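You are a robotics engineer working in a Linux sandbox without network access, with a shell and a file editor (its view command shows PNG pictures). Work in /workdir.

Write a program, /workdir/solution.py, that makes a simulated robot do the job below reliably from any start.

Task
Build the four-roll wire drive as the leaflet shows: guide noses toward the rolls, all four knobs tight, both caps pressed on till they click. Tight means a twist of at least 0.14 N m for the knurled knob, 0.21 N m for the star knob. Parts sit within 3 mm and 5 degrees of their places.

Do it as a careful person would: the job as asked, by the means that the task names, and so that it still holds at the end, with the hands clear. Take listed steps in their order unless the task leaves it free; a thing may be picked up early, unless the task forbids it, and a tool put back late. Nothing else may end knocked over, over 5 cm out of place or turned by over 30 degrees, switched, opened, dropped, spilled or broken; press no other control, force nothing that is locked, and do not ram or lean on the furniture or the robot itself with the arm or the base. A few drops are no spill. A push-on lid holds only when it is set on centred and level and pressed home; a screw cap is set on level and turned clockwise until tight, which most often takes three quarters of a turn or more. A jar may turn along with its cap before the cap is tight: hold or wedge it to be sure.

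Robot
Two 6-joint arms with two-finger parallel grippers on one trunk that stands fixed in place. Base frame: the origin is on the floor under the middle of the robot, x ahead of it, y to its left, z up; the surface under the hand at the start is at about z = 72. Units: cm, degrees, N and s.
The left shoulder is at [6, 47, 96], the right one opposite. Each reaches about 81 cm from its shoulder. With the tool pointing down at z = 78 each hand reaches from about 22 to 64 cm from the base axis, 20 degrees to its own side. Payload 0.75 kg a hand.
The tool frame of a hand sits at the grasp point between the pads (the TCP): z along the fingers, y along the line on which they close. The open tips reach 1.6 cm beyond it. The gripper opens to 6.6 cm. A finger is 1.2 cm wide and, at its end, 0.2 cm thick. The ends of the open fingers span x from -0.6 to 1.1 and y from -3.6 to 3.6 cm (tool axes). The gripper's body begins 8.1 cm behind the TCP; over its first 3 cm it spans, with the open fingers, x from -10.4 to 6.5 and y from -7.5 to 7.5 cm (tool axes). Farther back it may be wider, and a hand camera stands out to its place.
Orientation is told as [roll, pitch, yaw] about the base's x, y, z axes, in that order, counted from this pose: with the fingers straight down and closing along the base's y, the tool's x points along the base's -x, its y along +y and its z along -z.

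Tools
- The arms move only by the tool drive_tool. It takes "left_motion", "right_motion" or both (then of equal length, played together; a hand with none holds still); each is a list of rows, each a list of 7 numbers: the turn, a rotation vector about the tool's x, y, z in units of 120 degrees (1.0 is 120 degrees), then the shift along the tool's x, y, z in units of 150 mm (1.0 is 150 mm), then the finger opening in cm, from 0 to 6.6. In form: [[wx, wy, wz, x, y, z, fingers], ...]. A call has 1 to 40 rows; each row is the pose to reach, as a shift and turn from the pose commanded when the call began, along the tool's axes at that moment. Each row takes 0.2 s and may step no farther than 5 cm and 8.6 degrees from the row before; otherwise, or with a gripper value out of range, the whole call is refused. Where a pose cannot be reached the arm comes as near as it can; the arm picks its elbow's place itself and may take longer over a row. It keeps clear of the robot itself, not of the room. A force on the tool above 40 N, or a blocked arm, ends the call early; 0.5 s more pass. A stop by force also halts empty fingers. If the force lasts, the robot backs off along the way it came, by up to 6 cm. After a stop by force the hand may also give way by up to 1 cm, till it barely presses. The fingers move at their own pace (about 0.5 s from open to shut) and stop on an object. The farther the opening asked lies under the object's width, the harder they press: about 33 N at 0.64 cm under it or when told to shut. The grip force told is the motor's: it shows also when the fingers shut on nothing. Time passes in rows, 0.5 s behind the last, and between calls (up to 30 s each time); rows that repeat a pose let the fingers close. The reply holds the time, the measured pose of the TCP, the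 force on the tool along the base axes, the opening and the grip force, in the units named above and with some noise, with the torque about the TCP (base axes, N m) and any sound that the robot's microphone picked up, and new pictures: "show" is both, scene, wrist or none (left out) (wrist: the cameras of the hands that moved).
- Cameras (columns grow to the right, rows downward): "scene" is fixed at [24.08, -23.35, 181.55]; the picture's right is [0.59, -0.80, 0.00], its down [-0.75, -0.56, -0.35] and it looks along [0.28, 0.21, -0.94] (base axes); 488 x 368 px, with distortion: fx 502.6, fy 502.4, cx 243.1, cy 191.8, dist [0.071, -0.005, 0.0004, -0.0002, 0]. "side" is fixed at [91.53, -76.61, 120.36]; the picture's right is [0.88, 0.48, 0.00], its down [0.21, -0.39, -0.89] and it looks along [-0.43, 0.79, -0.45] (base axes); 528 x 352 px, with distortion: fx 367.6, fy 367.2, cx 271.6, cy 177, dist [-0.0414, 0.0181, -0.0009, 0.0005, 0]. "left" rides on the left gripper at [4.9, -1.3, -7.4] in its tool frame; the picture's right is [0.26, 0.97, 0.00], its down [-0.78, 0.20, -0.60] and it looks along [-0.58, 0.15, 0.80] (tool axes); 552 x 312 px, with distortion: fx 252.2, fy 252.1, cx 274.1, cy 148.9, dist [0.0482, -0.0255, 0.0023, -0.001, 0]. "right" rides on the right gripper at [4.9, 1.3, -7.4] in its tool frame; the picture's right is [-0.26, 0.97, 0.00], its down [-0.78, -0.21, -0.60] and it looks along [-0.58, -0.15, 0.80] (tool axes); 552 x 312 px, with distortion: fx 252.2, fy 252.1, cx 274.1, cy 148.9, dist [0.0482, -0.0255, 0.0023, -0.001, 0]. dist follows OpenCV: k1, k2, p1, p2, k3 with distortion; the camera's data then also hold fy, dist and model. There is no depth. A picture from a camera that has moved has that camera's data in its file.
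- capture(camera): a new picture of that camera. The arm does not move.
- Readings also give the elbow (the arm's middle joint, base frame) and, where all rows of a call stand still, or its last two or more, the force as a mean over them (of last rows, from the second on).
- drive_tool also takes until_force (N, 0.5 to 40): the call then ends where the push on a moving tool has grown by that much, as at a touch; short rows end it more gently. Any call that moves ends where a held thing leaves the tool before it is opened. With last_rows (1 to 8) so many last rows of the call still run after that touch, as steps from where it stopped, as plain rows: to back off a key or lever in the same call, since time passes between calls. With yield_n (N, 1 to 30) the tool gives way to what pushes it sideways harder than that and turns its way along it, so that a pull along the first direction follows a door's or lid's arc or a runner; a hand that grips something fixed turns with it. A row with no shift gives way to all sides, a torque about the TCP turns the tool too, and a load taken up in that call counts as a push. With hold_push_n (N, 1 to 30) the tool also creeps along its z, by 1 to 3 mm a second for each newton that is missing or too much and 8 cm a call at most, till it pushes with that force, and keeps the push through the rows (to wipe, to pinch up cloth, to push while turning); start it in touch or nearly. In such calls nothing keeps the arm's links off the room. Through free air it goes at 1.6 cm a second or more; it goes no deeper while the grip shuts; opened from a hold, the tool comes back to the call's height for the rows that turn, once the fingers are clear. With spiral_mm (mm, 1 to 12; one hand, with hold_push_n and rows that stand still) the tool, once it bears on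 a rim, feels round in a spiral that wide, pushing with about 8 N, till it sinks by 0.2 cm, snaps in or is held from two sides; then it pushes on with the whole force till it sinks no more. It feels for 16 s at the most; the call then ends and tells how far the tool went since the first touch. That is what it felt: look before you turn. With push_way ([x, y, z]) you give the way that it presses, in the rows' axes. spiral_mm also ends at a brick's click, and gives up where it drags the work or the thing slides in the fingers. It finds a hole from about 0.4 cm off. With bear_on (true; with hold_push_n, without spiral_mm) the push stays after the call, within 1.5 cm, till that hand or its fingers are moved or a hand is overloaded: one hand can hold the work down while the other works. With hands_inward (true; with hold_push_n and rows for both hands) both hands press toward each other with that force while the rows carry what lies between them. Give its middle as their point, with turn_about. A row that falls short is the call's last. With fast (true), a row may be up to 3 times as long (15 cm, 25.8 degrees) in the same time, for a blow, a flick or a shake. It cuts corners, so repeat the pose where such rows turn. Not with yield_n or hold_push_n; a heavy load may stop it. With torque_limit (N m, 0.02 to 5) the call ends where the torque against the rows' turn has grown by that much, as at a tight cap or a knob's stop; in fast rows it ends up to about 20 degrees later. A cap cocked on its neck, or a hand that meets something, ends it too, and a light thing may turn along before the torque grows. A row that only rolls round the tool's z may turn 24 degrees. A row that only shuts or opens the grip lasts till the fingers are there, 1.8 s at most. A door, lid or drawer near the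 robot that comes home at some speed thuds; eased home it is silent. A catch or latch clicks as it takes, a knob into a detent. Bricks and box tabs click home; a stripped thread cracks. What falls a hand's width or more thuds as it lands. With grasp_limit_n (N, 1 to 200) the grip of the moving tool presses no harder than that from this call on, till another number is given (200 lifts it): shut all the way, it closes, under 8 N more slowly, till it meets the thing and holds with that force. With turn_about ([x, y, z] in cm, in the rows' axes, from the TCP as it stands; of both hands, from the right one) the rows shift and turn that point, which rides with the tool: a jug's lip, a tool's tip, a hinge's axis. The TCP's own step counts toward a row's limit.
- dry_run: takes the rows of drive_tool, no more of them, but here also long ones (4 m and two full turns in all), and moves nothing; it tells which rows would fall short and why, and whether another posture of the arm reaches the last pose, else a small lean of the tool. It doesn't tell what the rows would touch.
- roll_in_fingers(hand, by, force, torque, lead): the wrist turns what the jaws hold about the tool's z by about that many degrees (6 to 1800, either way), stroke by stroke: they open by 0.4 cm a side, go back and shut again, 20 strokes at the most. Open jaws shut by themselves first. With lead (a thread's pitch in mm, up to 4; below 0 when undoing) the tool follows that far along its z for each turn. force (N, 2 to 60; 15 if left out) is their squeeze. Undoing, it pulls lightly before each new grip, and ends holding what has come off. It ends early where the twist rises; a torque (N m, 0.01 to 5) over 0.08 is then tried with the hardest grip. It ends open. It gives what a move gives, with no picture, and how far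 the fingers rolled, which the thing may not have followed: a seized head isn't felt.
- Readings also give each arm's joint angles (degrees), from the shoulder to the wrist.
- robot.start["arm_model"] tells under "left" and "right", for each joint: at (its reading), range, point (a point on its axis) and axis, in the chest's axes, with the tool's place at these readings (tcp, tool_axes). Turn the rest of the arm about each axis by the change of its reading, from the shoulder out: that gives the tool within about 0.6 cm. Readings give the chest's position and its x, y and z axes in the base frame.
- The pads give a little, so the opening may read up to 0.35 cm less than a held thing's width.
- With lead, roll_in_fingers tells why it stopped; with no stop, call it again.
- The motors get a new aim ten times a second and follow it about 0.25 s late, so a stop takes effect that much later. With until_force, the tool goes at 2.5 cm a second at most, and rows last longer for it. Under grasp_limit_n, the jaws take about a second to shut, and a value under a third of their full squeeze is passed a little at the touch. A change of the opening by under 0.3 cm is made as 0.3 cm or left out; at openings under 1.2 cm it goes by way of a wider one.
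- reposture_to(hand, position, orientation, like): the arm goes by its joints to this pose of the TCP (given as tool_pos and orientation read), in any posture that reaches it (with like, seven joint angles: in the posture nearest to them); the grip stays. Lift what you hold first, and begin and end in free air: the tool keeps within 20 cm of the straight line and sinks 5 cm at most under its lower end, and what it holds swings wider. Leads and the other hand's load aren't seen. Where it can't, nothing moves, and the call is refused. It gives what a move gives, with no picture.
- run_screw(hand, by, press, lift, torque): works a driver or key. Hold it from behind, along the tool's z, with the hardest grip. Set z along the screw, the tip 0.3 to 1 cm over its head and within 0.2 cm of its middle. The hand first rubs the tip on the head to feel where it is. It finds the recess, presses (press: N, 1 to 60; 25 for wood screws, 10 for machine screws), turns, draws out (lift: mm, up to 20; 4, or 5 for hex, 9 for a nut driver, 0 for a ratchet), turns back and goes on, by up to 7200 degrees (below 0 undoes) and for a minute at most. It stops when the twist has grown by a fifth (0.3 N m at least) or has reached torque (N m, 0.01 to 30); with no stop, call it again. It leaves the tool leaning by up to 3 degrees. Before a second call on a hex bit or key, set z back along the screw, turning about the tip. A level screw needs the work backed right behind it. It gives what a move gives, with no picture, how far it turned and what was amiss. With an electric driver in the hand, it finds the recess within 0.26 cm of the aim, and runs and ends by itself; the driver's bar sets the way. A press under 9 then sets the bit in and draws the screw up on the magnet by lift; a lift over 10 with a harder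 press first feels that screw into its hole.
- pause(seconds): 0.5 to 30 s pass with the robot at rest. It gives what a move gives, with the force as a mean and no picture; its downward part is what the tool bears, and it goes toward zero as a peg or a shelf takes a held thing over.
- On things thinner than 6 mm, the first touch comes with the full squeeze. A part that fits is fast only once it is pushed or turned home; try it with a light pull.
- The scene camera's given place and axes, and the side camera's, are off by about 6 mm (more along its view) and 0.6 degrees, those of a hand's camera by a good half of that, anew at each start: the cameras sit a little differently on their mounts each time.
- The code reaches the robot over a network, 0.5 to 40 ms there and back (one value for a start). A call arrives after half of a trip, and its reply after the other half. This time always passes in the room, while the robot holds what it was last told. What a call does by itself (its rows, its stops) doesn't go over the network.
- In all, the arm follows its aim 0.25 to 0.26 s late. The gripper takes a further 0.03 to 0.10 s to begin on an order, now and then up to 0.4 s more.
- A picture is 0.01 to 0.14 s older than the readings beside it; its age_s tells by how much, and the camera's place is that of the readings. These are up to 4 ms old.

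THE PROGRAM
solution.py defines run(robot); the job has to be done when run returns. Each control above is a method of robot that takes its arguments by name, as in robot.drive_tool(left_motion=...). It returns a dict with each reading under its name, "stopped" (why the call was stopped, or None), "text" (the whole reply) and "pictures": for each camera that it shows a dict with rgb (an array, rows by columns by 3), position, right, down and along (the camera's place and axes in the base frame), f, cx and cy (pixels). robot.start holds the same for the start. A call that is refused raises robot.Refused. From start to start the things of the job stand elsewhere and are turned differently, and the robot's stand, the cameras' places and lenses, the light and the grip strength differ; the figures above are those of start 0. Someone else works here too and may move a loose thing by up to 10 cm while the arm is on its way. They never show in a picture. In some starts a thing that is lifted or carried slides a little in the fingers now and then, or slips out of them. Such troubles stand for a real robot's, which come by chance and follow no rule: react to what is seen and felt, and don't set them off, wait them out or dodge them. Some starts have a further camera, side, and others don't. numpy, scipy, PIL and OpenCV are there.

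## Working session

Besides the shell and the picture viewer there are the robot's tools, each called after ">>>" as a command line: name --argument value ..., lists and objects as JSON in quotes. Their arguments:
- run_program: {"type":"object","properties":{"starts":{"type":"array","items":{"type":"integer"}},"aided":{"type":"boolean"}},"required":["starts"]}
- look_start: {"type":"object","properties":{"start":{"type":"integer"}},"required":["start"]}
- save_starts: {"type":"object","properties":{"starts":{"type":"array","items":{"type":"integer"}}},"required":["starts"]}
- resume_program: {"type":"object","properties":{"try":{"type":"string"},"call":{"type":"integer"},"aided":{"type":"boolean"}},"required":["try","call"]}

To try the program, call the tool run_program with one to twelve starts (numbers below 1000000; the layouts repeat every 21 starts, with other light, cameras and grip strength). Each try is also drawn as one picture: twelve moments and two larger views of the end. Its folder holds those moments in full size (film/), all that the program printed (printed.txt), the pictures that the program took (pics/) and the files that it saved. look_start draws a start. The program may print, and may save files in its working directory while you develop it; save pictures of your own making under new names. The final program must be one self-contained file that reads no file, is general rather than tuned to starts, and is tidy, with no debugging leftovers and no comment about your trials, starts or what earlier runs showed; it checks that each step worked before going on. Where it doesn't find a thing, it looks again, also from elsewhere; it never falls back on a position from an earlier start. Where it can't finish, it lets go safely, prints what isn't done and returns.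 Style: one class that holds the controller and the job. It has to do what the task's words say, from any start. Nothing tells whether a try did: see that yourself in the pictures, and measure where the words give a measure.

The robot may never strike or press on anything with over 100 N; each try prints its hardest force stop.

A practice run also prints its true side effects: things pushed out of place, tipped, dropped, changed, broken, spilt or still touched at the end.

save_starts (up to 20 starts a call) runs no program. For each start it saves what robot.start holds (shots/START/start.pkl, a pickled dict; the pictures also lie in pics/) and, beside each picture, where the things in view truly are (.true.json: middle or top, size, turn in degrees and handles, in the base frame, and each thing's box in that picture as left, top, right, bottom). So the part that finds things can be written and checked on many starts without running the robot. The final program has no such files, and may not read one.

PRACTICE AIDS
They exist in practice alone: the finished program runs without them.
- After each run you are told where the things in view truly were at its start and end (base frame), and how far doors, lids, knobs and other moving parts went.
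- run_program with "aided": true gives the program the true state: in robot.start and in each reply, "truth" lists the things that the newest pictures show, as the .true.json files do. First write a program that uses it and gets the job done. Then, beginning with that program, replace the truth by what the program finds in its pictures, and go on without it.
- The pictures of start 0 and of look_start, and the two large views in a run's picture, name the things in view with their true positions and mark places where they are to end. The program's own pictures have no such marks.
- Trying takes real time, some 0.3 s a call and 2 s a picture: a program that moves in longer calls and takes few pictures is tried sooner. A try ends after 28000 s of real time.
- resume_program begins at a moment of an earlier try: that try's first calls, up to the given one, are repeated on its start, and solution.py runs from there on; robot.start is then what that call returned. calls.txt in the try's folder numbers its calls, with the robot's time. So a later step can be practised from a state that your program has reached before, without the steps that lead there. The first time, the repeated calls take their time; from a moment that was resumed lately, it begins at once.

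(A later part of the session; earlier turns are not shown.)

```bash
cd /workdir && ls && wc -l src/*.py exp.py exp2.py && cat src/a_geom.py src/b_vis.py
```

```text
base.py
crop.py
dev.py
exp.py
exp2.py
kin.py
lib0.py
mk.py
mont.py
old
pics
pm.py
pp.py
runs
shots
solution.py
src
start0
t10.py
t11.py
t12.py
t13.py
t14.py
t15.py
t16.py
t17.py
t18.py
t19.py
t2.py
t20.py
t21.py
t22.py
t23.py
t24.py
t25.py
t26.py
t3.py
t30.py
t31.py
t32.py
t33.py
t34.py
t35.py
t36.py
t37.py
t38.py
t5.py
t6.py
t7.py
t8.py
t9.py
tmp
view.py
vis.py
vw.py
  134 src/a_geom.py
  198 src/b_vis.py
  217 src/c_shape.py
  301 src/e_core.py
   93 src/f_plan.py
  142 src/g_job.py
   38 src/x_dev.py
   76 exp.py
   80 exp2.py
 1279 total
"""Builds the four-roll wire drive with two soft arms and their hand cameras."""
import time
from types import SimpleNamespace

import cv2
import numpy as np
from scipy.optimize import least_squares
from scipy.spatial import ConvexHull
from scipy.spatial.distance import cdist
from scipy.spatial.transform import Rotation

DEG = np.pi / 180
UP = np.array([0, 0, 1.])
DOWN_AXES = np.diag([-1., 1, -1])
LINK_TO_TOOL = np.array([[0, 0, 1.], [0, 1, 0], [-1, 0, 0]])
TABLE = 72.


# ---------------------------------------------------------------- poses and arm kinematics

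def about(axis, angle):
    """Rotation about the x, y or z axis (0, 1, 2)."""
    i, j = (axis + 1) % 3, (axis + 2) % 3
    R = np.eye(3)
    R[i, i] = R[j, j] = np.cos(angle)
    R[j, i] = np.sin(angle)
    R[i, j] = -R[j, i]
    return R


def pose(p=(0, 0, 0), R=None):
    T = np.eye(4)
    T[:3, 3] = p
    if R is not None:
        T[:3, :3] = R
    return T


def flat(x, y, z, yaw=0.):
    return pose((x, y, z), about(2, yaw))


def inv(T):
    return pose(-T[:3, :3].T @ T[:3, 3], T[:3, :3].T)


def apply(T, X):
    return np.asarray(X, float) @ T[:3, :3].T + T[:3, 3]


def lifted(T, dz):
    return pose((0, 0, dz)) @ T


def step(d):
    """Pose of a six-vector: shift and rotation vector."""
    return pose(d[:3], Rotation.from_rotvec(d[3:]).as_matrix())


def gap(A, B):
    """Six-vector from pose A to pose B, in A's axes."""
    D = inv(A) @ B
    return np.r_[D[:3, 3], Rotation.from_matrix(D[:3, :3]).as_rotvec()]


def blend(A, B, t):
    return A @ step(gap(A, B) * t)


def yaw_of(T):
    return np.arctan2(T[1, 0] - T[0, 1], T[0, 0] + T[1, 1])


def wrap(angle, period=2 * np.pi):
    return (angle + period / 2) % period - period / 2


def hand_axes(heading, tilt):
    """Tool axes with the fingers closing level and leaning forward along the heading."""
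    return about(2, heading) @ about(1, -tilt) @ DOWN_AXES


def forward(arm, q, jacobian=False):
    """Tool pose for waist, shoulder, elbow, forearm roll, wrist pitch and tool roll."""
    R, p, axes, points = np.eye(3), arm.shoulder, [], []
    for axis, angle, length in zip((2, 1, 1, 0, 1, 0), q, arm.links):
        axes.append(R[:, axis])
        points.append(p)
        R = R @ about(axis, angle)
        p = p + R[:, 0] * length
    T = pose(p, R @ LINK_TO_TOOL)
    if not jacobian:
        return T
    return T, np.vstack([np.cross(axes, p - np.array(points)).T, np.transpose(axes)])


def inverse(arm, T):
    """Elbow-up joint angles for a tool pose; out of reach, the elbow comes out straight."""
    _, upper, fore, _, _, hand = arm.links
    d = T[:3, 3] - hand * T[:3, 2] - arm.shoulder
    D = np.linalg.norm(d)
    waist = np.arctan2(d[1], d[0])
    elbow = np.arccos(np.clip((D * D - upper ** 2 - fore ** 2) / (2 * upper * fore), -1, 1))
    shoulder = -np.arcsin(d[2] / D) - np.arctan2(fore * np.sin(elbow), upper + fore * np.cos(elbow))
    M = (about(2, waist) @ about(1, shoulder + elbow)).T @ T[:3, :3] @ LINK_TO_TOOL.T
    return np.array([waist, shoulder, elbow, np.arctan2(M[1, 0], -M[2, 0]),
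                     np.arccos(np.clip(M[0, 0], -1, 1)), np.arctan2(M[0, 1], M[0, 2])])


def tool_at(arm, q):
    """Where the tool truly is at the joint readings q."""
    return pose(arm.shift) @ forward(arm, q + arm.offset)


def joints_for(arm, T):
    """Joint readings at which the tool truly is at the pose T."""
    return inverse(arm, pose(-arm.shift) @ T) - arm.offset


def reach_margin(q):
    """Degrees that the joints keep from their limits and from the wrist's singularity."""
    _, shoulder, elbow, roll, pitch, twist = q / DEG
    return min(-9.5 - shoulder, (elbow - 8) / 2, (pitch - 12) / 2, (120 - pitch) / 2, 150 - elbow,
               (150 - abs(roll)) / 4, (170 - abs(twist)) / 4)


def read_pose(reply, name):
    R = Rotation.from_euler('xyz', reply[name + '_orientation'], degrees=True).as_matrix()
    return pose(reply[name + '_tool_pos'], R @ DOWN_AXES)


def ease(n):
    t = np.arange(1, n + 1) / n
    return t * t * (3 - 2 * t)


# ---------------------------------------------------------------- pictures and edge fitting
# An edge model is an array of rows: a point, the edge's direction, and the way to its darker side.

def make_view(picture, T=None):
    if T is None:
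        u, _, v = np.linalg.svd(np.transpose([picture['right'], picture['down'], picture['along']]))
        T = pose(picture['position'], u @ v)
    rgb = np.asarray(picture['rgb'], np.float32)
    return SimpleNamespace(
        T=T, rgb=rgb, light=cv2.GaussianBlur((rgb / 255) ** 2.2, (0, 0), .6), size=np.array(rgb.shape[1::-1]),
        focal=np.array([picture['f'], picture.get('fy', picture['f'])]),
        centre=np.array([picture['cx'], picture['cy']]),
        dist=np.array(picture.get('dist', [0] * 5), float), blockers=[], free=np.ones(rgb.shape[:2], bool))


def project(view, X):
    Y = (np.asarray(X, float) - view.T[:3, 3]) @ view.T[:3, :3]
    z = np.maximum(Y[..., 2], .05)
    x, y, k = Y[..., 0] / z, Y[..., 1] / z, view.dist
    r = np.minimum(x * x + y * y, 2.2)
    d = 1 + r * (k[0] + r * (k[1] + r * k[4]))
    return np.stack([x * d + 2 * k[2] * x * y + k[3] * (r + 2 * x * x),
                     y * d + 2 * k[3] * x * y + k[2] * (r + 2 * y * y)], -1) * view.focal + view.centre


def rays(view, pixels):
    K = np.array([[view.focal[0], 0, view.centre[0]], [0, view.focal[1], view.centre[1]], [0, 0, 1]])
    n = cv2.undistortPoints(np.array(pixels, float).reshape(-1, 1, 2), K, view.dist).reshape(-1, 2)
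    d = np.c_[n, np.ones(len(n))] @ view.T[:3, :3].T
    return d / np.linalg.norm(d, axis=1)[:, None]


def sample(image, pixels, how=cv2.INTER_CUBIC):
    m = pixels.astype(np.float32)
    return cv2.remap(image, m[..., 0], m[..., 1], how, borderMode=cv2.BORDER_REPLICATE)


def in_frame(view, X, margin=3):
    u = project(view, X)
    ahead = (X - view.T[:3, 3]) @ view.T[:3, 2] > 1
    return ahead & (u > margin).all(-1) & (u < view.size - 1 - margin).all(-1)


def hidden(X, eye, solids):
    """Which points lie behind one of the convex solids (rows of outward planes) as seen from the eye."""
    out = np.zeros(len(X), bool)
    for S in solids:
        a, b = (eye - X) @ S[:, :3].T, -S[:, 3] - X @ S[:, :3].T
        t = b / np.where(np.abs(a) < 1e-9, 1e-9, a)
        out |= np.maximum(np.where(a < 0, t, -1).max(1), 0) < np.minimum(np.where(a >= 0, t, 2).min(1), 1)
    return out


def circle(r, n=16, x=0., y=0., start=0.):
    a = start + np.arange(n) * 2 * np.pi / n
    return np.c_[x + r * np.cos(a), y + r * np.sin(a)]


def rectangle(a, b, x=0., y=0.):
    return np.array([[x - a, y - b], [x + a, y - b], [x + a, y + b], [x - a, y + b]])


def prism(outline, z0, z1, shrink=.03):
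    e = np.roll(outline, -1, 0) - outline
    n = np.c_[e[:, 1], -e[:, 0]] / np.linalg.norm(e, axis=1)[:, None]
    sides = np.c_[n, np.zeros(len(n)), shrink - (n * outline).sum(1)]
    return np.vstack([sides, [0, 0, 1, shrink - z1], [0, 0, -1, z0 + shrink]])


def line(a, b, n, dark=(0, 0, 0)):
    a, b = np.array(a, float), np.array(b, float)
    t = (.1 + .8 * (np.arange(n) + .5) / n)[:, None]
    return np.c_[a + (b - a) * t, np.tile(np.r_[(b - a) / np.linalg.norm(b - a), dark], (n, 1))]


def arc(r, z, n, middle=0., half=np.pi, x=0., y=0., out=0, up=0):
    a = middle + half * (2 * (np.arange(n) + .5) / n - 1)
    c, s, o = np.cos(a), np.sin(a), np.ones(n)
    return np.c_[x + r * c, y + r * s, z * o, -s, c, 0 * o, out * c, out * s, up * o]


def flanks(r, z0, z1, n, eye, x=0., y=0., out=0):
    """The two outlines of an upright cylinder."""
    a = np.arctan2(eye[1] - y, eye[0] - x)
    h = np.arccos(min(1, r / np.hypot(eye[0] - x, eye[1] - y)))
    ways = [np.array([np.cos(b), np.sin(b), 0]) for b in (a - h, a + h)]
    return np.vstack([line((x, y, z0) + r * w, (x, y, z1) + r * w, n, out * w) for w in ways])


def visible_edges(view, model, T):
    """Model edges that the view can see, in the model's frame."""
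    eye = apply(inv(T), view.T[:3, 3])
    E, solids = model(eye)
    X = apply(T, E[:, :3])
    return E[in_frame(view, X) & ~hidden(E[:, :3], eye, solids) & ~hidden(X, view.T[:3, 3], view.blockers)]


def edge_pixels(view, E, T):
    u = project(view, apply(T, E[:, :3]))
    t = project(view, apply(T, E[:, :3] + .01 * E[:, 3:6])) - u
    t /= np.linalg.norm(t, axis=1)[:, None] + 1e-12
    return u, t, np.c_[t[:, 1], -t[:, 0]]


def match_edges(view, E, T, reach):
    """For each model edge: the nearest picture edge across it, the normal, and whether there is one."""
    u, t, n = edge_pixels(view, E, T)
    s = np.arange(-reach - 1, reach + 1.01, .5)
    P = sum(sample(view.light, u[:, None] + n[:, None] * s[:, None] + t[:, None] * k) for k in (-1, 0, 1)) / 3
    d, s = P[:, 2:] - P[:, :-2], s[1:-1]
    g = np.linalg.norm(d, axis=2)
    contrast = (g / (np.linalg.norm(P[:, 1:-1], axis=2) + .04))[:, 1:-1]
    darker = ((project(view, apply(T, E[:, :3] + .01 * E[:, 6:9])) - u) * n).sum(1)
    peak = (g[:, 1:-1] >= g[:, 2:]) & (g[:, 1:-1] > g[:, :-2]) & (contrast > .026)
    peak &= d[:, 1:-1].sum(2) * np.sign(darker)[:, None] <= 0
    score = np.where(peak, np.sqrt(contrast) * np.exp(-.5 * (s[1:-1] / (.6 * reach)) ** 2), 0)
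    i, k, found = score.argmax(1) + 1, np.arange(len(u)), score.max(1) > 0
    a, b, c = g[k, i - 1], g[k, i], g[k, i + 1]
    offset = s[i] + .25 * (a - c) / np.minimum(a - 2 * b + c, -1e-9)
    return u + n * (offset * found)[:, None], n, found


def fit_pose(views, model, T, sigma, reaches=(4, 3, 2), prior=None):
    """Pose that puts a model's edges on those of the pictures; sigma is the prior's spread in the model's axes."""
    prior, weight = T if prior is None else prior, 1 / np.array(sigma, float)
    nudges = [step(k * 1e-4) for k in np.eye(6)]
    fit = SimpleNamespace(T=T, share=0., count=0, rows=np.zeros((1, 7)))
    for reach in reaches:
        matches = [(v, E, *match_edges(v, E, T, reach))
                   for v in views for E in [visible_edges(v, model, T)] if len(E)]
        if not matches:
            return fit
        found = np.hstack([m[4] for m in matches])
        for _ in range(3):
            across = [np.hstack([((project(v, apply(M, E[:, :3])) - u) * n).sum(1) for v, E, u, n, _ in matches])
                      for M in [T] + [T @ N for N in nudges]]
            e, J = -across[0], (np.array(across[1:]) - across[0]).T / 1e-4
            w = np.sqrt(found / (1 + (e / (.25 * reach)) ** 2)) / .5
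            A = np.vstack([J * w[:, None], np.diag(weight)])
            d = np.linalg.lstsq(A, np.r_[e * w, gap(T, prior) * weight], rcond=None)[0]
            T, e = T @ step(d), e - J @ d
    good = np.split(found & (np.abs(e) < .9), np.cumsum([len(m[1]) for m in matches])[:-1])
    return SimpleNamespace(T=T, share=min((g.sum() + 1) / (len(g) + 2) for g in good), count=len(e),
                           rows=np.c_[J, e] * w[:, None])


def edge_field(view):
    """Edge directions of a picture as doubled angles, weighted by a saturating strength."""
    if not hasattr(view, 'field'):
        image = cv2.GaussianBlur(view.rgb, (0, 0), 1.)
        scale = 8 * (np.linalg.norm(image, axis=2, keepdims=True) + 40)
        gx, gy = cv2.Sobel(image, cv2.CV_32F, 1, 0) / scale, cv2.Sobel(image, cv2.CV_32F, 0, 1) / scale
        xx, xy, yy = (gx * gx).sum(2), (gx * gy).sum(2), (gy * gy).sum(2)
        m = np.sqrt(xx + yy) + 1e-6
        view.field = np.dstack([xx - yy, 2 * xy]) * (view.free / (m + .02) / m)[..., None].astype(np.float32)
    return view.field


def best_shift(view, E, T, reach):
    """Picture shift that lays most model edges on picture edges, and its score."""
    u, _, n = edge_pixels(view, E, T)
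    field = np.pad(edge_field(view), ((reach, reach), (reach, reach), (0, 0)))
    w = 2 * reach + 1
    score = np.zeros((w, w), np.float32)
    for (x, y), (nx, ny) in zip(np.round(u).astype(int), n):
        score += field[y:y + w, x:x + w] @ np.float32([nx * nx - ny * ny, 2 * nx * ny])
    row, column = np.unravel_index(score.argmax(), score.shape)
    return np.array([column, row]) - reach, score.max() / (len(u) + 10)


def search_pose(view, model, guesses, reach):
    """The guessed poses, each swung about the camera onto the picture's edges, best first."""
    eye, ranked = view.T[:3, 3], []
    for T in guesses:
        E = visible_edges(view, model, T)
        if len(E) >= 10:
            shift, score = best_shift(view, E, T, reach)
            u = project(view, apply(T, E[:, :3])).mean(0)
            swing = step(np.r_[eye, np.cross(*rays(view, [u, u + shift]))]) @ pose(-eye)
            ranked.append((score, swing @ T))
    return [T for _, T in sorted(ranked, key=lambda entry: -entry[0])]


def best_fit(fits):
    return max(fits, key=lambda fit: fit.share, default=SimpleNamespace(T=np.eye(4), share=0., count=0))


def condense(fit, errors):
    """A fit as seven-column rows [A | b] with cost |A d - b|, loosened by the model's own errors (columns)."""
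    rows = np.linalg.qr(fit.rows, mode='r')[:6]
    A = rows[:, :6] @ errors
    return np.linalg.solve(np.linalg.cholesky(np.eye(len(rows)) + A @ A.T), rows)


def spread(shift, turn):
    return np.r_[np.broadcast_to(shift, 3), np.broadcast_to(turn, 3) * DEG]
```

```bash
cd /workdir && cat src/c_shape.py
```

```text
# ---------------------------------------------------------------- shapes
# Plate frame: on its top face at the middle pocket, x away from the robot. A part's frame lies at the
# middle of its underside (under the axle for a pressure arm), turned like the plate when assembled.
# A block is an upright box with rounded corners: x, y, half length, half width, radius, bottom, top.

PLATE_HEIGHT = 5.42
PLATE_OUTLINE = rectangle(9.44, 10.44, x=2.01)
POCKETS = (8., 0., -8.)
LANES = (3.6, -3.6)
MOTOR_X, SHAFT_X, AXLE_X, PIN_X, STUD_X = -3.744, -2., 2.06, 5.62, 8.82
POSTS = [(x, y, r, z0, z1) for y in LANES for x, r, z0, z1 in (
    (SHAFT_X, .5, 0, 2.22), (SHAFT_X, .27, 2.22, 3.13), (PIN_X, .3, 0, 1.36), (STUD_X, .35, 0, 2.1))]
FACES = ((0, -1), (1, -1), (0, 1), (1, 1))


def disc(r, z0, z1, x=0., y=0.):
    return x, y, 0, 0, r, z0, z1


PLATE_BLOCKS = ([(2, 0, 9.5, 10.5, 0, -PLATE_HEIGHT, 0), (2, 0, 9.5, 11.5, 0, -PLATE_HEIGHT, .2 - PLATE_HEIGHT),
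                 disc(.47, 0, 1.4, MOTOR_X)] + [(0, y, .92, 1.44, 0, 0, .5) for y in POCKETS]
                + [disc(r, z0, z1, x, y) for x, y, r, z0, z1 in POSTS])
GUIDES = ('inlet', 'middle', 'outlet')
NOSE = {'inlet': -1, 'middle': 0, 'outlet': 1}
GUIDE_BLOCK = (0, 0, .6, 1.1, 0, 0, 2.6)


def kind(blocks, width, low, period, entry):
    """width: across the grip; low: how far above the underside the fingertips stay; period: of its symmetry;
    entry: how far above its seat it first meets its post or pocket."""
    return SimpleNamespace(blocks=blocks, width=width, low=low, period=period * DEG, entry=entry,
                           height=max(block[6] for block in blocks))


KINDS = {
    'inlet': kind([GUIDE_BLOCK, (0, -1.6, 0, .5, .35, 1.2, 2.)], 1.2, 1., 360, .5),
    'middle': kind([GUIDE_BLOCK], 1.2, 1., 180, .5),
    'outlet': kind([GUIDE_BLOCK, (0, 1.6, 0, .5, .35, 1.2, 2.)], 1.2, 1., 360, .5),
    'pinion': kind([disc(1.8, 0, 1.)], 3.5, .2, 60, 1.4),
    'gear': kind([disc(2.2, 0, 1.)], 4.3, .2, 0, 3.13),
    'drive': kind([disc(2., 0, 1.2)], 4., .25, 0, 2.13),
    'knurl': kind([disc(1.3, 0, 1.4)], 2.6, .3, 0, .93),
    'arm': kind([(3.44, 0, 4.55, 1.1, 0, 0, 1.), disc(.5, 1., 2.1), disc(.35, 2.1, 3.)], 1., 1.2, 360, 2.1),
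    'star': kind([disc(1.65, .9, 2.), disc(.95, 0, .9)], 3.2, .8, 0, 1.1),
    'press': kind([disc(2., 0, 1.2)], 4., .25, 0, 2.),
    'cap': kind([disc(.9, 0, 1.4)], 1.8, .3, 0, .8)}


# The leaflet's steps in their order: the part and its place on the plate.
STEPS = ([(name, (0, y, 0)) for name, y in zip(GUIDES, POCKETS)] + [('pinion', (MOTOR_X, 0, 0))]
         + [(name, (x, y, z)) for name, x, z in (
             ('gear', SHAFT_X, 0), ('drive', SHAFT_X, 1.), ('knurl', SHAFT_X, 2.2), ('arm', AXLE_X, 0),
             ('star', STUD_X, 1.), ('press', AXLE_X, 1.), ('cap', AXLE_X, 2.2)) for y in LANES])


def block_planes(block, T, grow=0.):
    x, y, a, b, r, z0, z1 = block
    outline = rectangle(a + r, b + r, x, y) if a + b else circle(r, 12, x, y)
    return prism(outline, z0, z1, -grow) @ inv(T)


def distance(X, block):
    """Signed distance of points from a block."""
    x, y, a, b, r, z0, z1 = block
    u, v = np.abs(X[..., 0] - x) - a, np.abs(X[..., 1] - y) - b
    side = np.hypot(u.clip(0), v.clip(0)) + np.minimum(np.maximum(u, v), 0) - r
    over = np.maximum(z0 - X[..., 2], X[..., 2] - z1)
    return np.hypot(side.clip(0), over.clip(0)) + np.minimum(np.maximum(side, over), 0)


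def plate_model(eye):
    E, solids = [], [prism(PLATE_OUTLINE, -.92, -.11)]
    for i, (axis, sign) in enumerate(FACES):
        a, b = PLATE_OUTLINE[i - 1], PLATE_OUTLINE[i]
        z = -.875 if (eye[axis] - a[axis]) * sign > 0 else -.09
        E.append(line((*a, z), (*b, z), 14))
    for y in POCKETS:
        outer, inner = rectangle(.925, 1.44, y=y), rectangle(.64, 1.135, y=y)
        for i, (axis, sign) in enumerate(FACES):
            facing = (eye[axis] - outer[i, axis]) * sign / np.linalg.norm(eye - (0, y, 0))
            if abs(facing) > .25:
                wall = outer if facing > 0 else inner
                E += [line((*wall[i - 1], z), (*wall[i], z), 4 - i % 2, dark) for z, dark in ((0, UP), (.51, -UP))]
        for sign in (-1, 1):
            solids.append(prism(rectangle(.142, 1.44, sign * .782, y), 0, .51, .04))
            solids.append(prism(rectangle(.925, .152, 0, y + sign * 1.288), 0, .51, .04))
    for x, y, r, z0, z1 in POSTS:
        near, plain = np.arctan2(eye[1] - y, eye[0] - x), int(x != STUD_X)
        solids.append(prism(circle(r, 16, x, y), z0, z1, .02))
        E.append(flanks(r, z0, z1, 4, eye, x, y))
        if z0 == 0:
            E.append(arc(r, 0, 3, near, 1, x, y, up=plain))
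        E.append(arc(r, z1 - .03, 3, near, 1, x, y, up=-1) if r > .4 else
                 arc(r - .07, z1, 3, near + np.pi, .9, x, y, up=plain))
    foot, top = circle(.47, 6, MOTOR_X), circle(.345, 6, MOTOR_X)
    solids.append(prism(foot, 0, 1.336, .02))
    for i in range(6):
        E += [line((*foot[i - 1], 0), (*foot[i], 0), 1), line((*top[i - 1], 1.39), (*top[i], 1.39), 1),
              line((*foot[i], 0), (*foot[i], 1.29), 3)]
    return np.vstack(E), solids


def box_edges(eye, outline, z0, z1, counts):
    facing = [(eye[axis] - outline[i, axis]) * sign / np.linalg.norm(eye - (*outline[i], z1))
              for i, (axis, sign) in enumerate(FACES)]
    E = []
    for i in range(4):
        E.append(line((*outline[i - 1], z1), (*outline[i], z1), counts[i % 2]))
        if facing[i] > .12:
            E.append(line((*outline[i - 1], z0), (*outline[i], z0), counts[i % 2]))
        if max(facing[i], facing[(i + 1) % 4]) > .12:
            E.append(line((*outline[i], z0), (*outline[i], z1), counts[2]))
    return E


def polygon(outline, z, n=1, inward=0):
    return np.vstack([line((*a, z), (*b, z), n, (*(-inward * (a + b)), 0))
                      for a, b in zip(np.roll(outline, 1, 0), outline)])


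def part_edges(name, eye):
    near, solids = np.arctan2(eye[1], eye[0]), []
    if name in ('pinion', 'gear'):
        r, bore = (1.8, polygon(circle(.478, 6), .97, 4, 1)) if name == 'pinion' else (2.2, arc(.517, .97, 24, out=-1))
        E = [bore, flanks(r + .08, 0, .97, 5, eye)]
        if np.linalg.norm(eye) > 14:  # from here on the teeth blur into a rim
            E += [arc(r, .97, 20, near + np.pi, 1.5), arc(r, 0, 16, near, 1.3)]
    elif name == 'drive':
        E = [arc(.517, 1.19, 20, out=-1), arc(1.677, 1.19, 32, out=-1), arc(1.935, 1.19, 24),
             arc(2.01, .04, 12, near, 1.3), flanks(2., 0, 1.19, 4, eye)]
    elif name == 'press':
        E = [arc(.517, 1.17, 24, out=-1), arc(1.94, 1.17, 36), arc(1.99, .02, 10, near, 1.2),
             flanks(1.95, 0, 1.17, 3, eye)]
    elif name == 'knurl':
        E = [arc(.312, 1.38, 16, out=-1), arc(1.21, 1.38, 28), arc(1.25, 0, 12, near, 1.2),
             flanks(1.3, 0, 1.38, 4, eye)]
    elif name == 'cap':
        E = [arc(.897, 1.22, 12, near, 1.6), arc(.897, 1.22, 8, near + np.pi, 1.2), arc(.895, .01, 12, near, 1.3),
             flanks(.895, 0, 1.22, 5, eye)]
    elif name == 'star':
        lobes = circle(1, 48) * (1.579 + .115 * np.cos(np.arange(48) * np.pi / 4))[:, None]
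        under = polygon(lobes, .9)
        E = [arc(.387, 2., 14, out=-1), arc(.56, 2., 20, out=1), polygon(lobes, 1.91), arc(.936, 0, 6, near, 1),
             under[under[:, :2] @ (np.cos(near), np.sin(near)) > .5]]
        solids = [prism(circle(1.48), .9, 1.8, .1)]
    elif name == 'arm':
        E = box_edges(eye, rectangle(4.53, 1.085, 3.44), 0, .99, (4, 12, 1))
        E += [arc(.345, .99, 12, x=PIN_X - AXLE_X, out=-1), arc(.446, .99, 12, x=STUD_X - AXLE_X, out=-1),
              flanks(.49, .99, 2.09, 4, eye), arc(.49, .99, 6, near, 1.2), flanks(.354, 2.09, 2.84, 3, eye),
              arc(.284, 2.94, 4, near + np.pi, 1)]
        solids = [prism(circle(.49), .99, 2.09), prism(circle(.354), 2.09, 2.94)]
    else:
        outline, nose = rectangle(.575, 1.1), NOSE[name]
        E, solids = box_edges(eye, outline, .01, 2.55, (7, 4, 7)), [prism(outline, 0, 2.55, .05)]
        if nose:
            across = np.cross((0, 1, 0), eye - (0, 0, 1.6))
            across /= np.linalg.norm(across)
            E += [line((0, nose * 1.1, 1.6) + side * .5 * across, (0, nose * 2.4, 1.6) + side * .21 * across, 6)
                  for side in (-1, 1)]
    return np.vstack(E), solids


def part_model(name):
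    return lambda eye: part_edges(name, eye)


# Cross-sections of a finger along the tool's z: z, far x, near x, inner y, outer y (from the pad's plane).
FINGER = np.array([[1.6, -.19, .77, 0, .32], [-1.7, -1.33, 1.47, 0, 1.64],
                   [-4.3, -2.7, 2.9, 0, 3.2], [-8., -2.9, 2.9, 0, 4.2]])


def finger_model(opening):
    E = []
    for side in (-1, 1):
        for a, b, n, dark in (((-.189, -.005, 1.6), (-1.915, .454, -3.4), 14, (1, 1, 0)),
                              ((-.189, -.005, 1.6), (.772, -.005, 1.6), 6, (0, 1, 0)),
                              ((.772, .339, 1.6), (1.468, 1.642, -1.7), 14, (-1, -1, 0))):
            a, b = np.add([a, b], (0, opening / 2, 0)) * (1, side, 1)
            E.append(line(a, b, n, np.multiply(dark, (1, side, 1))))
    return lambda eye: (np.vstack(E), [])


def finger_hulls(opening, grow=0.):
    """Corner points of the convex pieces of both fingers, in the tool frame."""
    return [np.array([(x, side * (opening / 2 + y), z + grow) for z, far, near, inner, outer in FINGER[i:i + 2]
                      for x in (far - grow, near + grow) for y in (inner + .1 - grow, outer + grow)])
            for side in (-1, 1) for i in range(2)]


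def hand_points(opening, side):
    """Points on the fingers and on the gripper's body, in the tool frame, and the margin that each wants."""
    fingers = []
    for z in (1.6, 1.2, .7, .1, -.7, -1.7, -3, -4.3, -6):
        far, near, inner, outer = (np.interp(-z, -FINGER[:, 0], column) for column in FINGER[:, 1:].T)
        fingers += [(x, s * (opening / 2 + y), z) for x in np.linspace(far, near, 4) for y in (inner, outer)
                    for s in (-1, 1)]
    body = [np.stack(np.meshgrid(*ticks), -1).reshape(-1, 3) for ticks in (
        ((-3, 0, 3), np.linspace(-7.5, 7.5, 9), (-8.1, -11)),
        ((-10.4, -8, -5.5), (-2.5, 0, 2.5), (-8.1, -11)),
        ((3.8, 6.5), np.array([-1.5, 0, 1.5]) - 1.3 * side, (-6.7, -8.5, -11)),
        ((-3.5, 3.5), (-3.5, 0, 3.5), (-14, -18, -22)))]
    points = np.vstack([fingers, *body])
    return points, np.interp(-points[:, 2], (-1.6, 8), (0, .5))


def grasp(name, heading, tilt):
    """Tool pose in a part's frame that holds it at the fingertips, whose lowest corner lies near its axis,
    and the width between the pads. A guide may also be taken from end to end."""
    R, behind = hand_axes(heading, tilt), np.interp(tilt / DEG, (0, 15, 30, 48), (.48, .25, .05, -.15))
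    corner = np.array([-behind * np.cos(heading), -behind * np.sin(heading), KINDS[name].low])
    width = KINDS[name].width
    if name in GUIDES and abs(np.cos(heading)) > .7:
        corner[1] += .65 * NOSE[name]
        width = 2.2 + 1.3 * abs(NOSE[name])
    return pose(corner - R @ (FINGER[0, 2], 0, FINGER[0, 0]), R), width
```

```bash
cd /workdir && cat src/e_core.py
```

```text
# ---------------------------------------------------------------- the controller and the job

FRICTION = np.array([.22, .75, .55, .12, .15, .3]) * DEG
ARM_PRIOR = np.r_[np.array([1.2, .8, .8, 3, 3, 3]) * DEG, .8, .8, .4, spread((.3, .3, .6), .35)]
CALIBRATION_PRIOR = np.r_[3, 3, 3 * DEG, ARM_PRIOR, ARM_PRIOR]
CARRY_HEIGHT = TABLE + PLATE_HEIGHT + 7.5


class WireDrive:
    def __init__(self, robot):
        self.robot = robot
        self.reply = start = robot.start
        self.arms = [self.describe_arm(start, name, side) for name, side in (('left', 1), ('right', -1))]
        self.left, self.right = self.arms
        self.plate = self.leaflet = None
        self.parts = []
        self.sightings = []
        self.calibration = np.zeros(len(CALIBRATION_PRIOR))

    @staticmethod
    def describe_arm(start, name, side):
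        model = start['arm_model'][name]
        points = np.array(model['point'] + [model['tcp']])
        upper, fore, hand = np.linalg.norm(points[[3, 5, 7]] - points[[1, 3, 5]], axis=1)
        arm = SimpleNamespace(name=name, side=side, shoulder=points[1] + start['chest position'],
                              links=(0, upper, fore, 0, 0, hand), offset=np.zeros(6), shift=np.zeros(3),
                              bias=np.zeros((2, 6)), way=np.zeros(6), part=None, held=None, parked=False,
                              grip=start[name + '_width'], width=start[name + '_width'])
        tool = read_pose(start, name)
        arm.q = inverse(arm, tool)
        arm.command = arm.q - WireDrive.sag(arm, arm.q)
        arm.mount = arm.nominal_mount = inv(tool) @ make_view(start['pictures'][name]).T
        return arm

    # ------------------------------------------------------------ moving

    @staticmethod
    def sag(arm, q):
        """How far the joints come to rest beyond their command under the hand's weight."""
        T, J = forward(arm, q, True)
        lever = (J[:3].T + np.cross(J[3:].T, T[:3, :3] @ (-4, 0, -10)))[:, 2]
        return (np.array([.05, 0, -.9, 0, .7, 0]) - np.array([0, .015, .02, .2, .06, .2]) * lever) * DEG

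    @staticmethod
    def tool(arm):
        return tool_at(arm, arm.q)

    def note(self, reply):
        self.reply = reply
        for arm in self.arms:
            arm.q = inverse(arm, read_pose(reply, arm.name))
            arm.width = reply[arm.name + '_width']
            if arm.part:
                arm.part.T = self.tool(arm) @ arm.held

    def send(self, arm, commands, grips=None, **options):
        """Play joint commands as drive_tool rows; False if the robot cut them short."""
        grips = [arm.grip] * len(commands) if grips is None else grips
        rows, last = [], arm.command
        for q, grip in zip(commands, grips):
            sweep = np.abs(forward(arm, last, True)[1] @ (q - last))
            n = int(max(np.linalg.norm(sweep[:3]) / 3.5, np.linalg.norm(sweep[3:]) / (7 * DEG),
                        np.abs(q - last).max() / (9 * DEG))) + 1
            rows += [(last + (q - last) * (i + 1) / n, grip) for i in range(n)]
            last = q
        while rows:
            batch, rows = rows[:40], rows[40:]
            origin = forward(arm, arm.command)
            motion = [[*map(float, np.roll(gap(origin, forward(arm, q)), 3) / np.repeat([120 * DEG, 15], 3)),
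                       float(np.clip(grip, 0, 6.6))] for q, grip in batch]
            extra = {key: value for key, value in options.items() if key != 'show' or not rows}
            self.note(self.robot.drive_tool(**{arm.name + '_motion': motion}, **extra))
            arm.command, arm.grip = batch[-1]
            if self.reply['stopped'] or 'out of reach' in self.reply['text'] or 'hold_push_n' in options:
                arm.command, arm.way = arm.q - self.sag(arm, arm.q), np.zeros(6)
                return False
        return True

    def aim(self, arm, q, way):
        """Command that brings the joints to the readings q when they arrive going that way."""
        return q - self.sag(arm, q) + FRICTION * way - (arm.bias[0] * (1 - way) + arm.bias[1] * (1 + way)) / 2

    def follow(self, arm, path, grips=None, rest=0, **options):
        """Go through joint readings, leading each joint by its friction."""
        last, commands = arm.q, []
        for q in path:
            moving = np.abs(q - last) > .06 * DEG
            arm.way = np.where(moving, np.sign(q - last), arm.way)
            last = np.where(moving, q, last)
            commands.append(self.aim(arm, q, arm.way))
        if grips is not None:
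            grips = list(np.broadcast_to(grips, len(path))) + [np.ravel(grips)[-1]] * rest
        return self.send(arm, commands + commands[-1:] * rest, grips, **options)

    @staticmethod
    def straight(arm, start, goal, stride=1.):
        """Joint readings along a straight, eased line."""
        d = gap(start, goal)
        n = int(1.5 * max(np.linalg.norm(d[:3]) / stride, np.linalg.norm(d[3:]) / (5 * DEG))) + 1
        return [joints_for(arm, blend(start, goal, t)) for t in ease(n)]

    @staticmethod
    def curved(arm, start, goal):
        """Eased line in joint space, which keeps the wrist from folding, raised wherever it would dip."""
        ends = tool_at(arm, start), tool_at(arm, goal)
        n = int(1.5 * max(np.linalg.norm(gap(*ends)[:3]) / 3.3, np.abs(goal - start).max() / (8 * DEG))) + 2
        path = []
        for t in ease(n):
            q = start + (goal - start) * t
            p = tool_at(arm, q)[:3, 3]
            dip = max(0, ends[0][2, 3] * (1 - t) + ends[1][2, 3] * t - p[2])
            path.append(q - np.eye(6)[1] * dip / np.linalg.norm((p - arm.shoulder)[:2]))
        return path

    @staticmethod
    def learn(arm, target, joints):
        """Book what the joints missed their target by on the side they came from."""
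        miss = (arm.q - target) * joints
        for row, way in enumerate((-1, 1)):
            arm.bias[row] += miss * np.where(arm.way == way, 1, .3)
        arm.bias = arm.bias.clip(-1.5 * DEG, 1.5 * DEG)

    def glide(self, arm, goal, stride=1., free=True, **options):
        path = self.straight(arm, self.tool(arm), goal, stride)
        moving = np.abs(path[-1] - arm.q) > .3 * DEG
        done = self.follow(arm, path, **options)
        if done and free:
            self.learn(arm, path[-1], .7 * moving)
        return done

    def travel(self, arm, goal, height=CARRY_HEIGHT, **options):
        """Up, across at a safe height and down."""
        start, arm.parked = self.tool(arm), False
        top = [lifted(T, max(0, height - T[2, 3])) for T in (start, goal)]
        path = self.straight(arm, start, top[0], 2.) if top[0][2, 3] > start[2, 3] + .3 else [arm.q]
        path += self.curved(arm, path[-1], joints_for(arm, top[1]))
        if top[1][2, 3] > goal[2, 3]:
            path += self.straight(arm, top[1], goal, 2.)
        arm.bias *= .5
        done = self.follow(arm, path, **options)
        if done:
            self.learn(arm, path[-1], .7 * (np.abs(path[-1] - path[max(-len(path), -4)]) > .3 * DEG))
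        return done

    def hover(self, arm, goal, point, slack, tries=4):
        """Come down on a pose, each time from the same side of every joint, till a tool point is within the slack."""
        q = joints_for(arm, goal)
        above = joints_for(arm, lifted(goal, 1.2)) - q
        aside = np.array([.4, 0, 0, 1, 0, 1]) * DEG * np.where(np.abs(above) > .1 * DEG, np.sign(above), 1)
        for attempt in range(tries):
            self.follow(arm, [q + above * t + aside * t * t for t in (.7, 1, 1, .8, .6, .4, .25, .12, .05, 0)])
            self.learn(arm, q, .8 if attempt == 0 else .6)
            miss = apply(self.tool(arm), point) - apply(goal, point)
            if np.hypot(*miss[:2]) < slack:
                break
        return miss

    def fingers(self, arm, opening, **options):
        return self.send(arm, [arm.command] * 2, [opening] * 2, **options)

    def park(self, arm):
        if not arm.parked:
            self.travel(arm, pose((27, 38 * arm.side, 96), hand_axes(-10 * DEG * arm.side, 0)), 88.)
        arm.parked = True

    def other(self, arm):
        return self.right if arm is self.left else self.left

    def make_room(self, arm):
        self.park(self.other(arm))

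    # ------------------------------------------------------------ looking

    def look(self, arm, picture=None):
        """The hand camera's picture at its calibrated pose, with the fingers marked as blocking."""
        if picture is None:
            picture = self.robot.capture(camera=arm.name)['pictures'][arm.name]
        view = make_view(picture)
        view.arm, view.opening = arm, arm.width
        view.q = inverse(arm, view.T @ inv(arm.nominal_mount))
        view.tool = tool_at(arm, view.q)
        view.T = view.tool @ arm.mount
        view.blockers = self.finger_solids(view.tool, arm.width)
        view.blockers += self.finger_solids(self.tool(self.other(arm)), self.other(arm).width)
        blocked = np.zeros(view.free.shape, np.uint8)
        for hull in finger_hulls(arm.width, .2):
            cv2.fillConvexPoly(blocked, cv2.convexHull(project(view, apply(view.tool, hull)).astype(np.int32)), 1)
        view.free = blocked == 0
        return view

    @staticmethod
    def finger_solids(tool, opening):
        return [ConvexHull(apply(tool, hull)).equations for hull in finger_hulls(opening, .08)]

    def solids(self, subject=None):
        """All known things but the subject, as convex solids."""
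        solids = [block_planes(block, part.T, .04) for part in self.parts if part is not subject
                  for block in KINDS[part.kind].blocks]
        if subject is not None:
            solids.append(prism(PLATE_OUTLINE, -1, -.1) @ inv(self.plate))
        return solids

    def among(self, view, subject=None):
        """The view with all known things but its subject as further blockers."""
        return SimpleNamespace(**{**vars(view), 'blockers': view.blockers + self.solids(subject)})

    def set_calibration(self, x):
        self.calibration = x
        self.plate = pose((*x[:2], 0)) @ self.plate_guess @ flat(0, 0, 0, x[2])
        for arm, own in zip(self.arms, x[3:].reshape(2, -1)):
            arm.offset, arm.shift, arm.mount = own[:6], own[6:9], arm.nominal_mount @ step(own[9:])

    def calibrate(self):
        """Joint offsets, arm bases, camera mounts and plate pose that explain all sightings."""
        def residuals(x):
            self.set_calibration(x)
            out = [x / CALIBRATION_PRIOR]
            for arm, q, seen, rows in self.sightings:
                expected = inv(arm.mount)
                if q is not None:
                    expected = expected @ inv(tool_at(arm, q)) @ self.plate
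                r = rows[:, :6] @ gap(seen, expected) - rows[:, 6]
                out.append(r / (1 + r @ r / 100) ** .25)
            return np.hstack(out)
        self.set_calibration(least_squares(residuals, self.calibration, x_scale=CALIBRATION_PRIOR, max_nfev=15).x)

    def sight_fingers(self, views):
        """Find the open fingers in the brightest pixels of several views, in which they alone stay dark."""
        arm, model = views[0].arm, finger_model(views[0].opening)
        view = SimpleNamespace(**{**vars(views[0]), 'T': arm.mount, 'blockers': [], 'free': np.ones_like(views[0].free),
                                  'light': np.max([v.light for v in views], 0),
                                  'rgb': np.max([v.rgb for v in views], 0)})
        vars(view).pop('field', None)
        guesses = [pose(arm.mount[:3, 2] * depth) for depth in np.arange(-1.4, 1.5, .2)]
        fit = best_fit([fit_pose([view], model, T, spread(.5, .6), (6, 4, 3, 2))
                        for T in search_pose(view, model, guesses, 30)[:4]])
        say('fingers', fit.share, sh(fit.T))
        if fit.share > .8:
            self.sightings.append((arm, None, inv(view.T) @ fit.T, condense(fit, np.diag(spread(.01, .1)))))
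            self.calibrate()

    def sight_plate(self, view, doubt):
        """Find the plate in a view whose pose may be off by `doubt` degrees."""
        along, guesses = view.T[:3, 2], []
        middle = view.T[:3, 3] + 15 * along
        for roll in np.arange(-(doubt // 2), doubt // 2 + 1) * 2 * DEG:
            for depth in ((-1.6, 0, 1.6) if doubt > 4 else (-.7, 0, .7) if doubt > 1 else (0,)):
                guesses.append(step(np.r_[middle + depth * along, roll * along]) @ pose(-middle) @ self.plate)
        fit = best_fit([fit_pose([view], plate_model, T, spread(2, 5), (6, 4, 3, 2))
                        for T in search_pose(view, plate_model, guesses, int(8 * doubt))[:4]])
        say('plate', view.arm.name, round(fit.share, 2), fit.count)
        if fit.share < .7 or fit.count < 90:
            return False
        eye = apply(inv(fit.T), view.T[:3, 3])
        errors = np.c_[np.diag(spread(.02, .1)), np.r_[eye * np.linalg.norm(eye) * 2e-4, 0, 0, 0]]
        self.sightings.append((view.arm, view.q, inv(view.T) @ fit.T, condense(fit, errors)))
        self.calibrate()
        return True

    # ------------------------------------------------------------ finding the plate

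    @staticmethod
    def viewpoint(arm, target, heading, tilt, distance):
        """Tool pose whose camera sees the target between and beyond the fingers."""
        R = hand_axes(heading, tilt)
        return pose(target - R @ (arm.mount[:3, 3] * (1, 0, 1) + distance * np.array([-.5, 0, .87])), R)

    @staticmethod
    def bearing(arm, point):
        return np.arctan2(point[1] - arm.shoulder[1], point[0] - arm.shoulder[0])

    def guess_plate(self):
        """Rough place of the plate from the scene camera: the patch of its size that is greyer than the table."""
        view = make_view(self.robot.capture(camera='scene')['pictures']['scene'])
        xs, ys = np.arange(25, 85, .25), np.arange(-40, 40, .25)
        grid = np.stack([*np.meshgrid(xs, ys, indexing='ij'), np.full((len(xs), len(ys)), TABLE + PLATE_HEIGHT)], -1)
        image = np.log(sample(cv2.GaussianBlur(view.rgb, (0, 0), .6), project(view, grid)).clip(0) + 8)
        blue = image[..., 2] - image[..., :2].mean(2)
        grey = np.float32(np.abs(blue - np.median(blue[in_frame(view, grid)]) - .25) < .13) * in_frame(view, grid)
        score = 2 * cv2.blur(grey, (83, 75)) - cv2.blur(grey, (99, 91))
        i, j = np.unravel_index(score.argmax(), score.shape)
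        return flat(xs[i] - PLATE_OUTLINE[:, 0].mean(), ys[j], TABLE + PLATE_HEIGHT)

    def calibrate_arm(self, arm):
        middle, found, views = apply(self.plate, (1, 0, 0)), 0, []
        for turn, tilt, distance in ((-25, 12, 24), (-45, 22, 17), (0, 0, 36), (32, 10, 30), (30, 33, 17),
                                     (0, 18, 16), (-15, 8, 30), (15, 20, 22), (-35, 15, 20), (0, 10, 25)):
            heading = self.bearing(arm, middle) - turn * DEG * arm.side
            poses = [self.viewpoint(arm, middle, heading, (tilt + extra) * DEG, distance) for extra in range(0, 25, 3)]
            poses = [T for T in poses if reach_margin(joints_for(arm, T)) > 5 and T[2, 3] > middle[2] + 6]
            if not poses:
                continue
            self.travel(arm, poses[0], 0., rest=2, show='wrist')
            views.append(self.look(arm, self.reply['pictures'][arm.name]))
            found += self.sight_plate(views[-1], 8 if found == 0 else 4 if found < 3 else 2)
            if found == 6:
                break
        self.sight_fingers(views)
        return found >= 4
```

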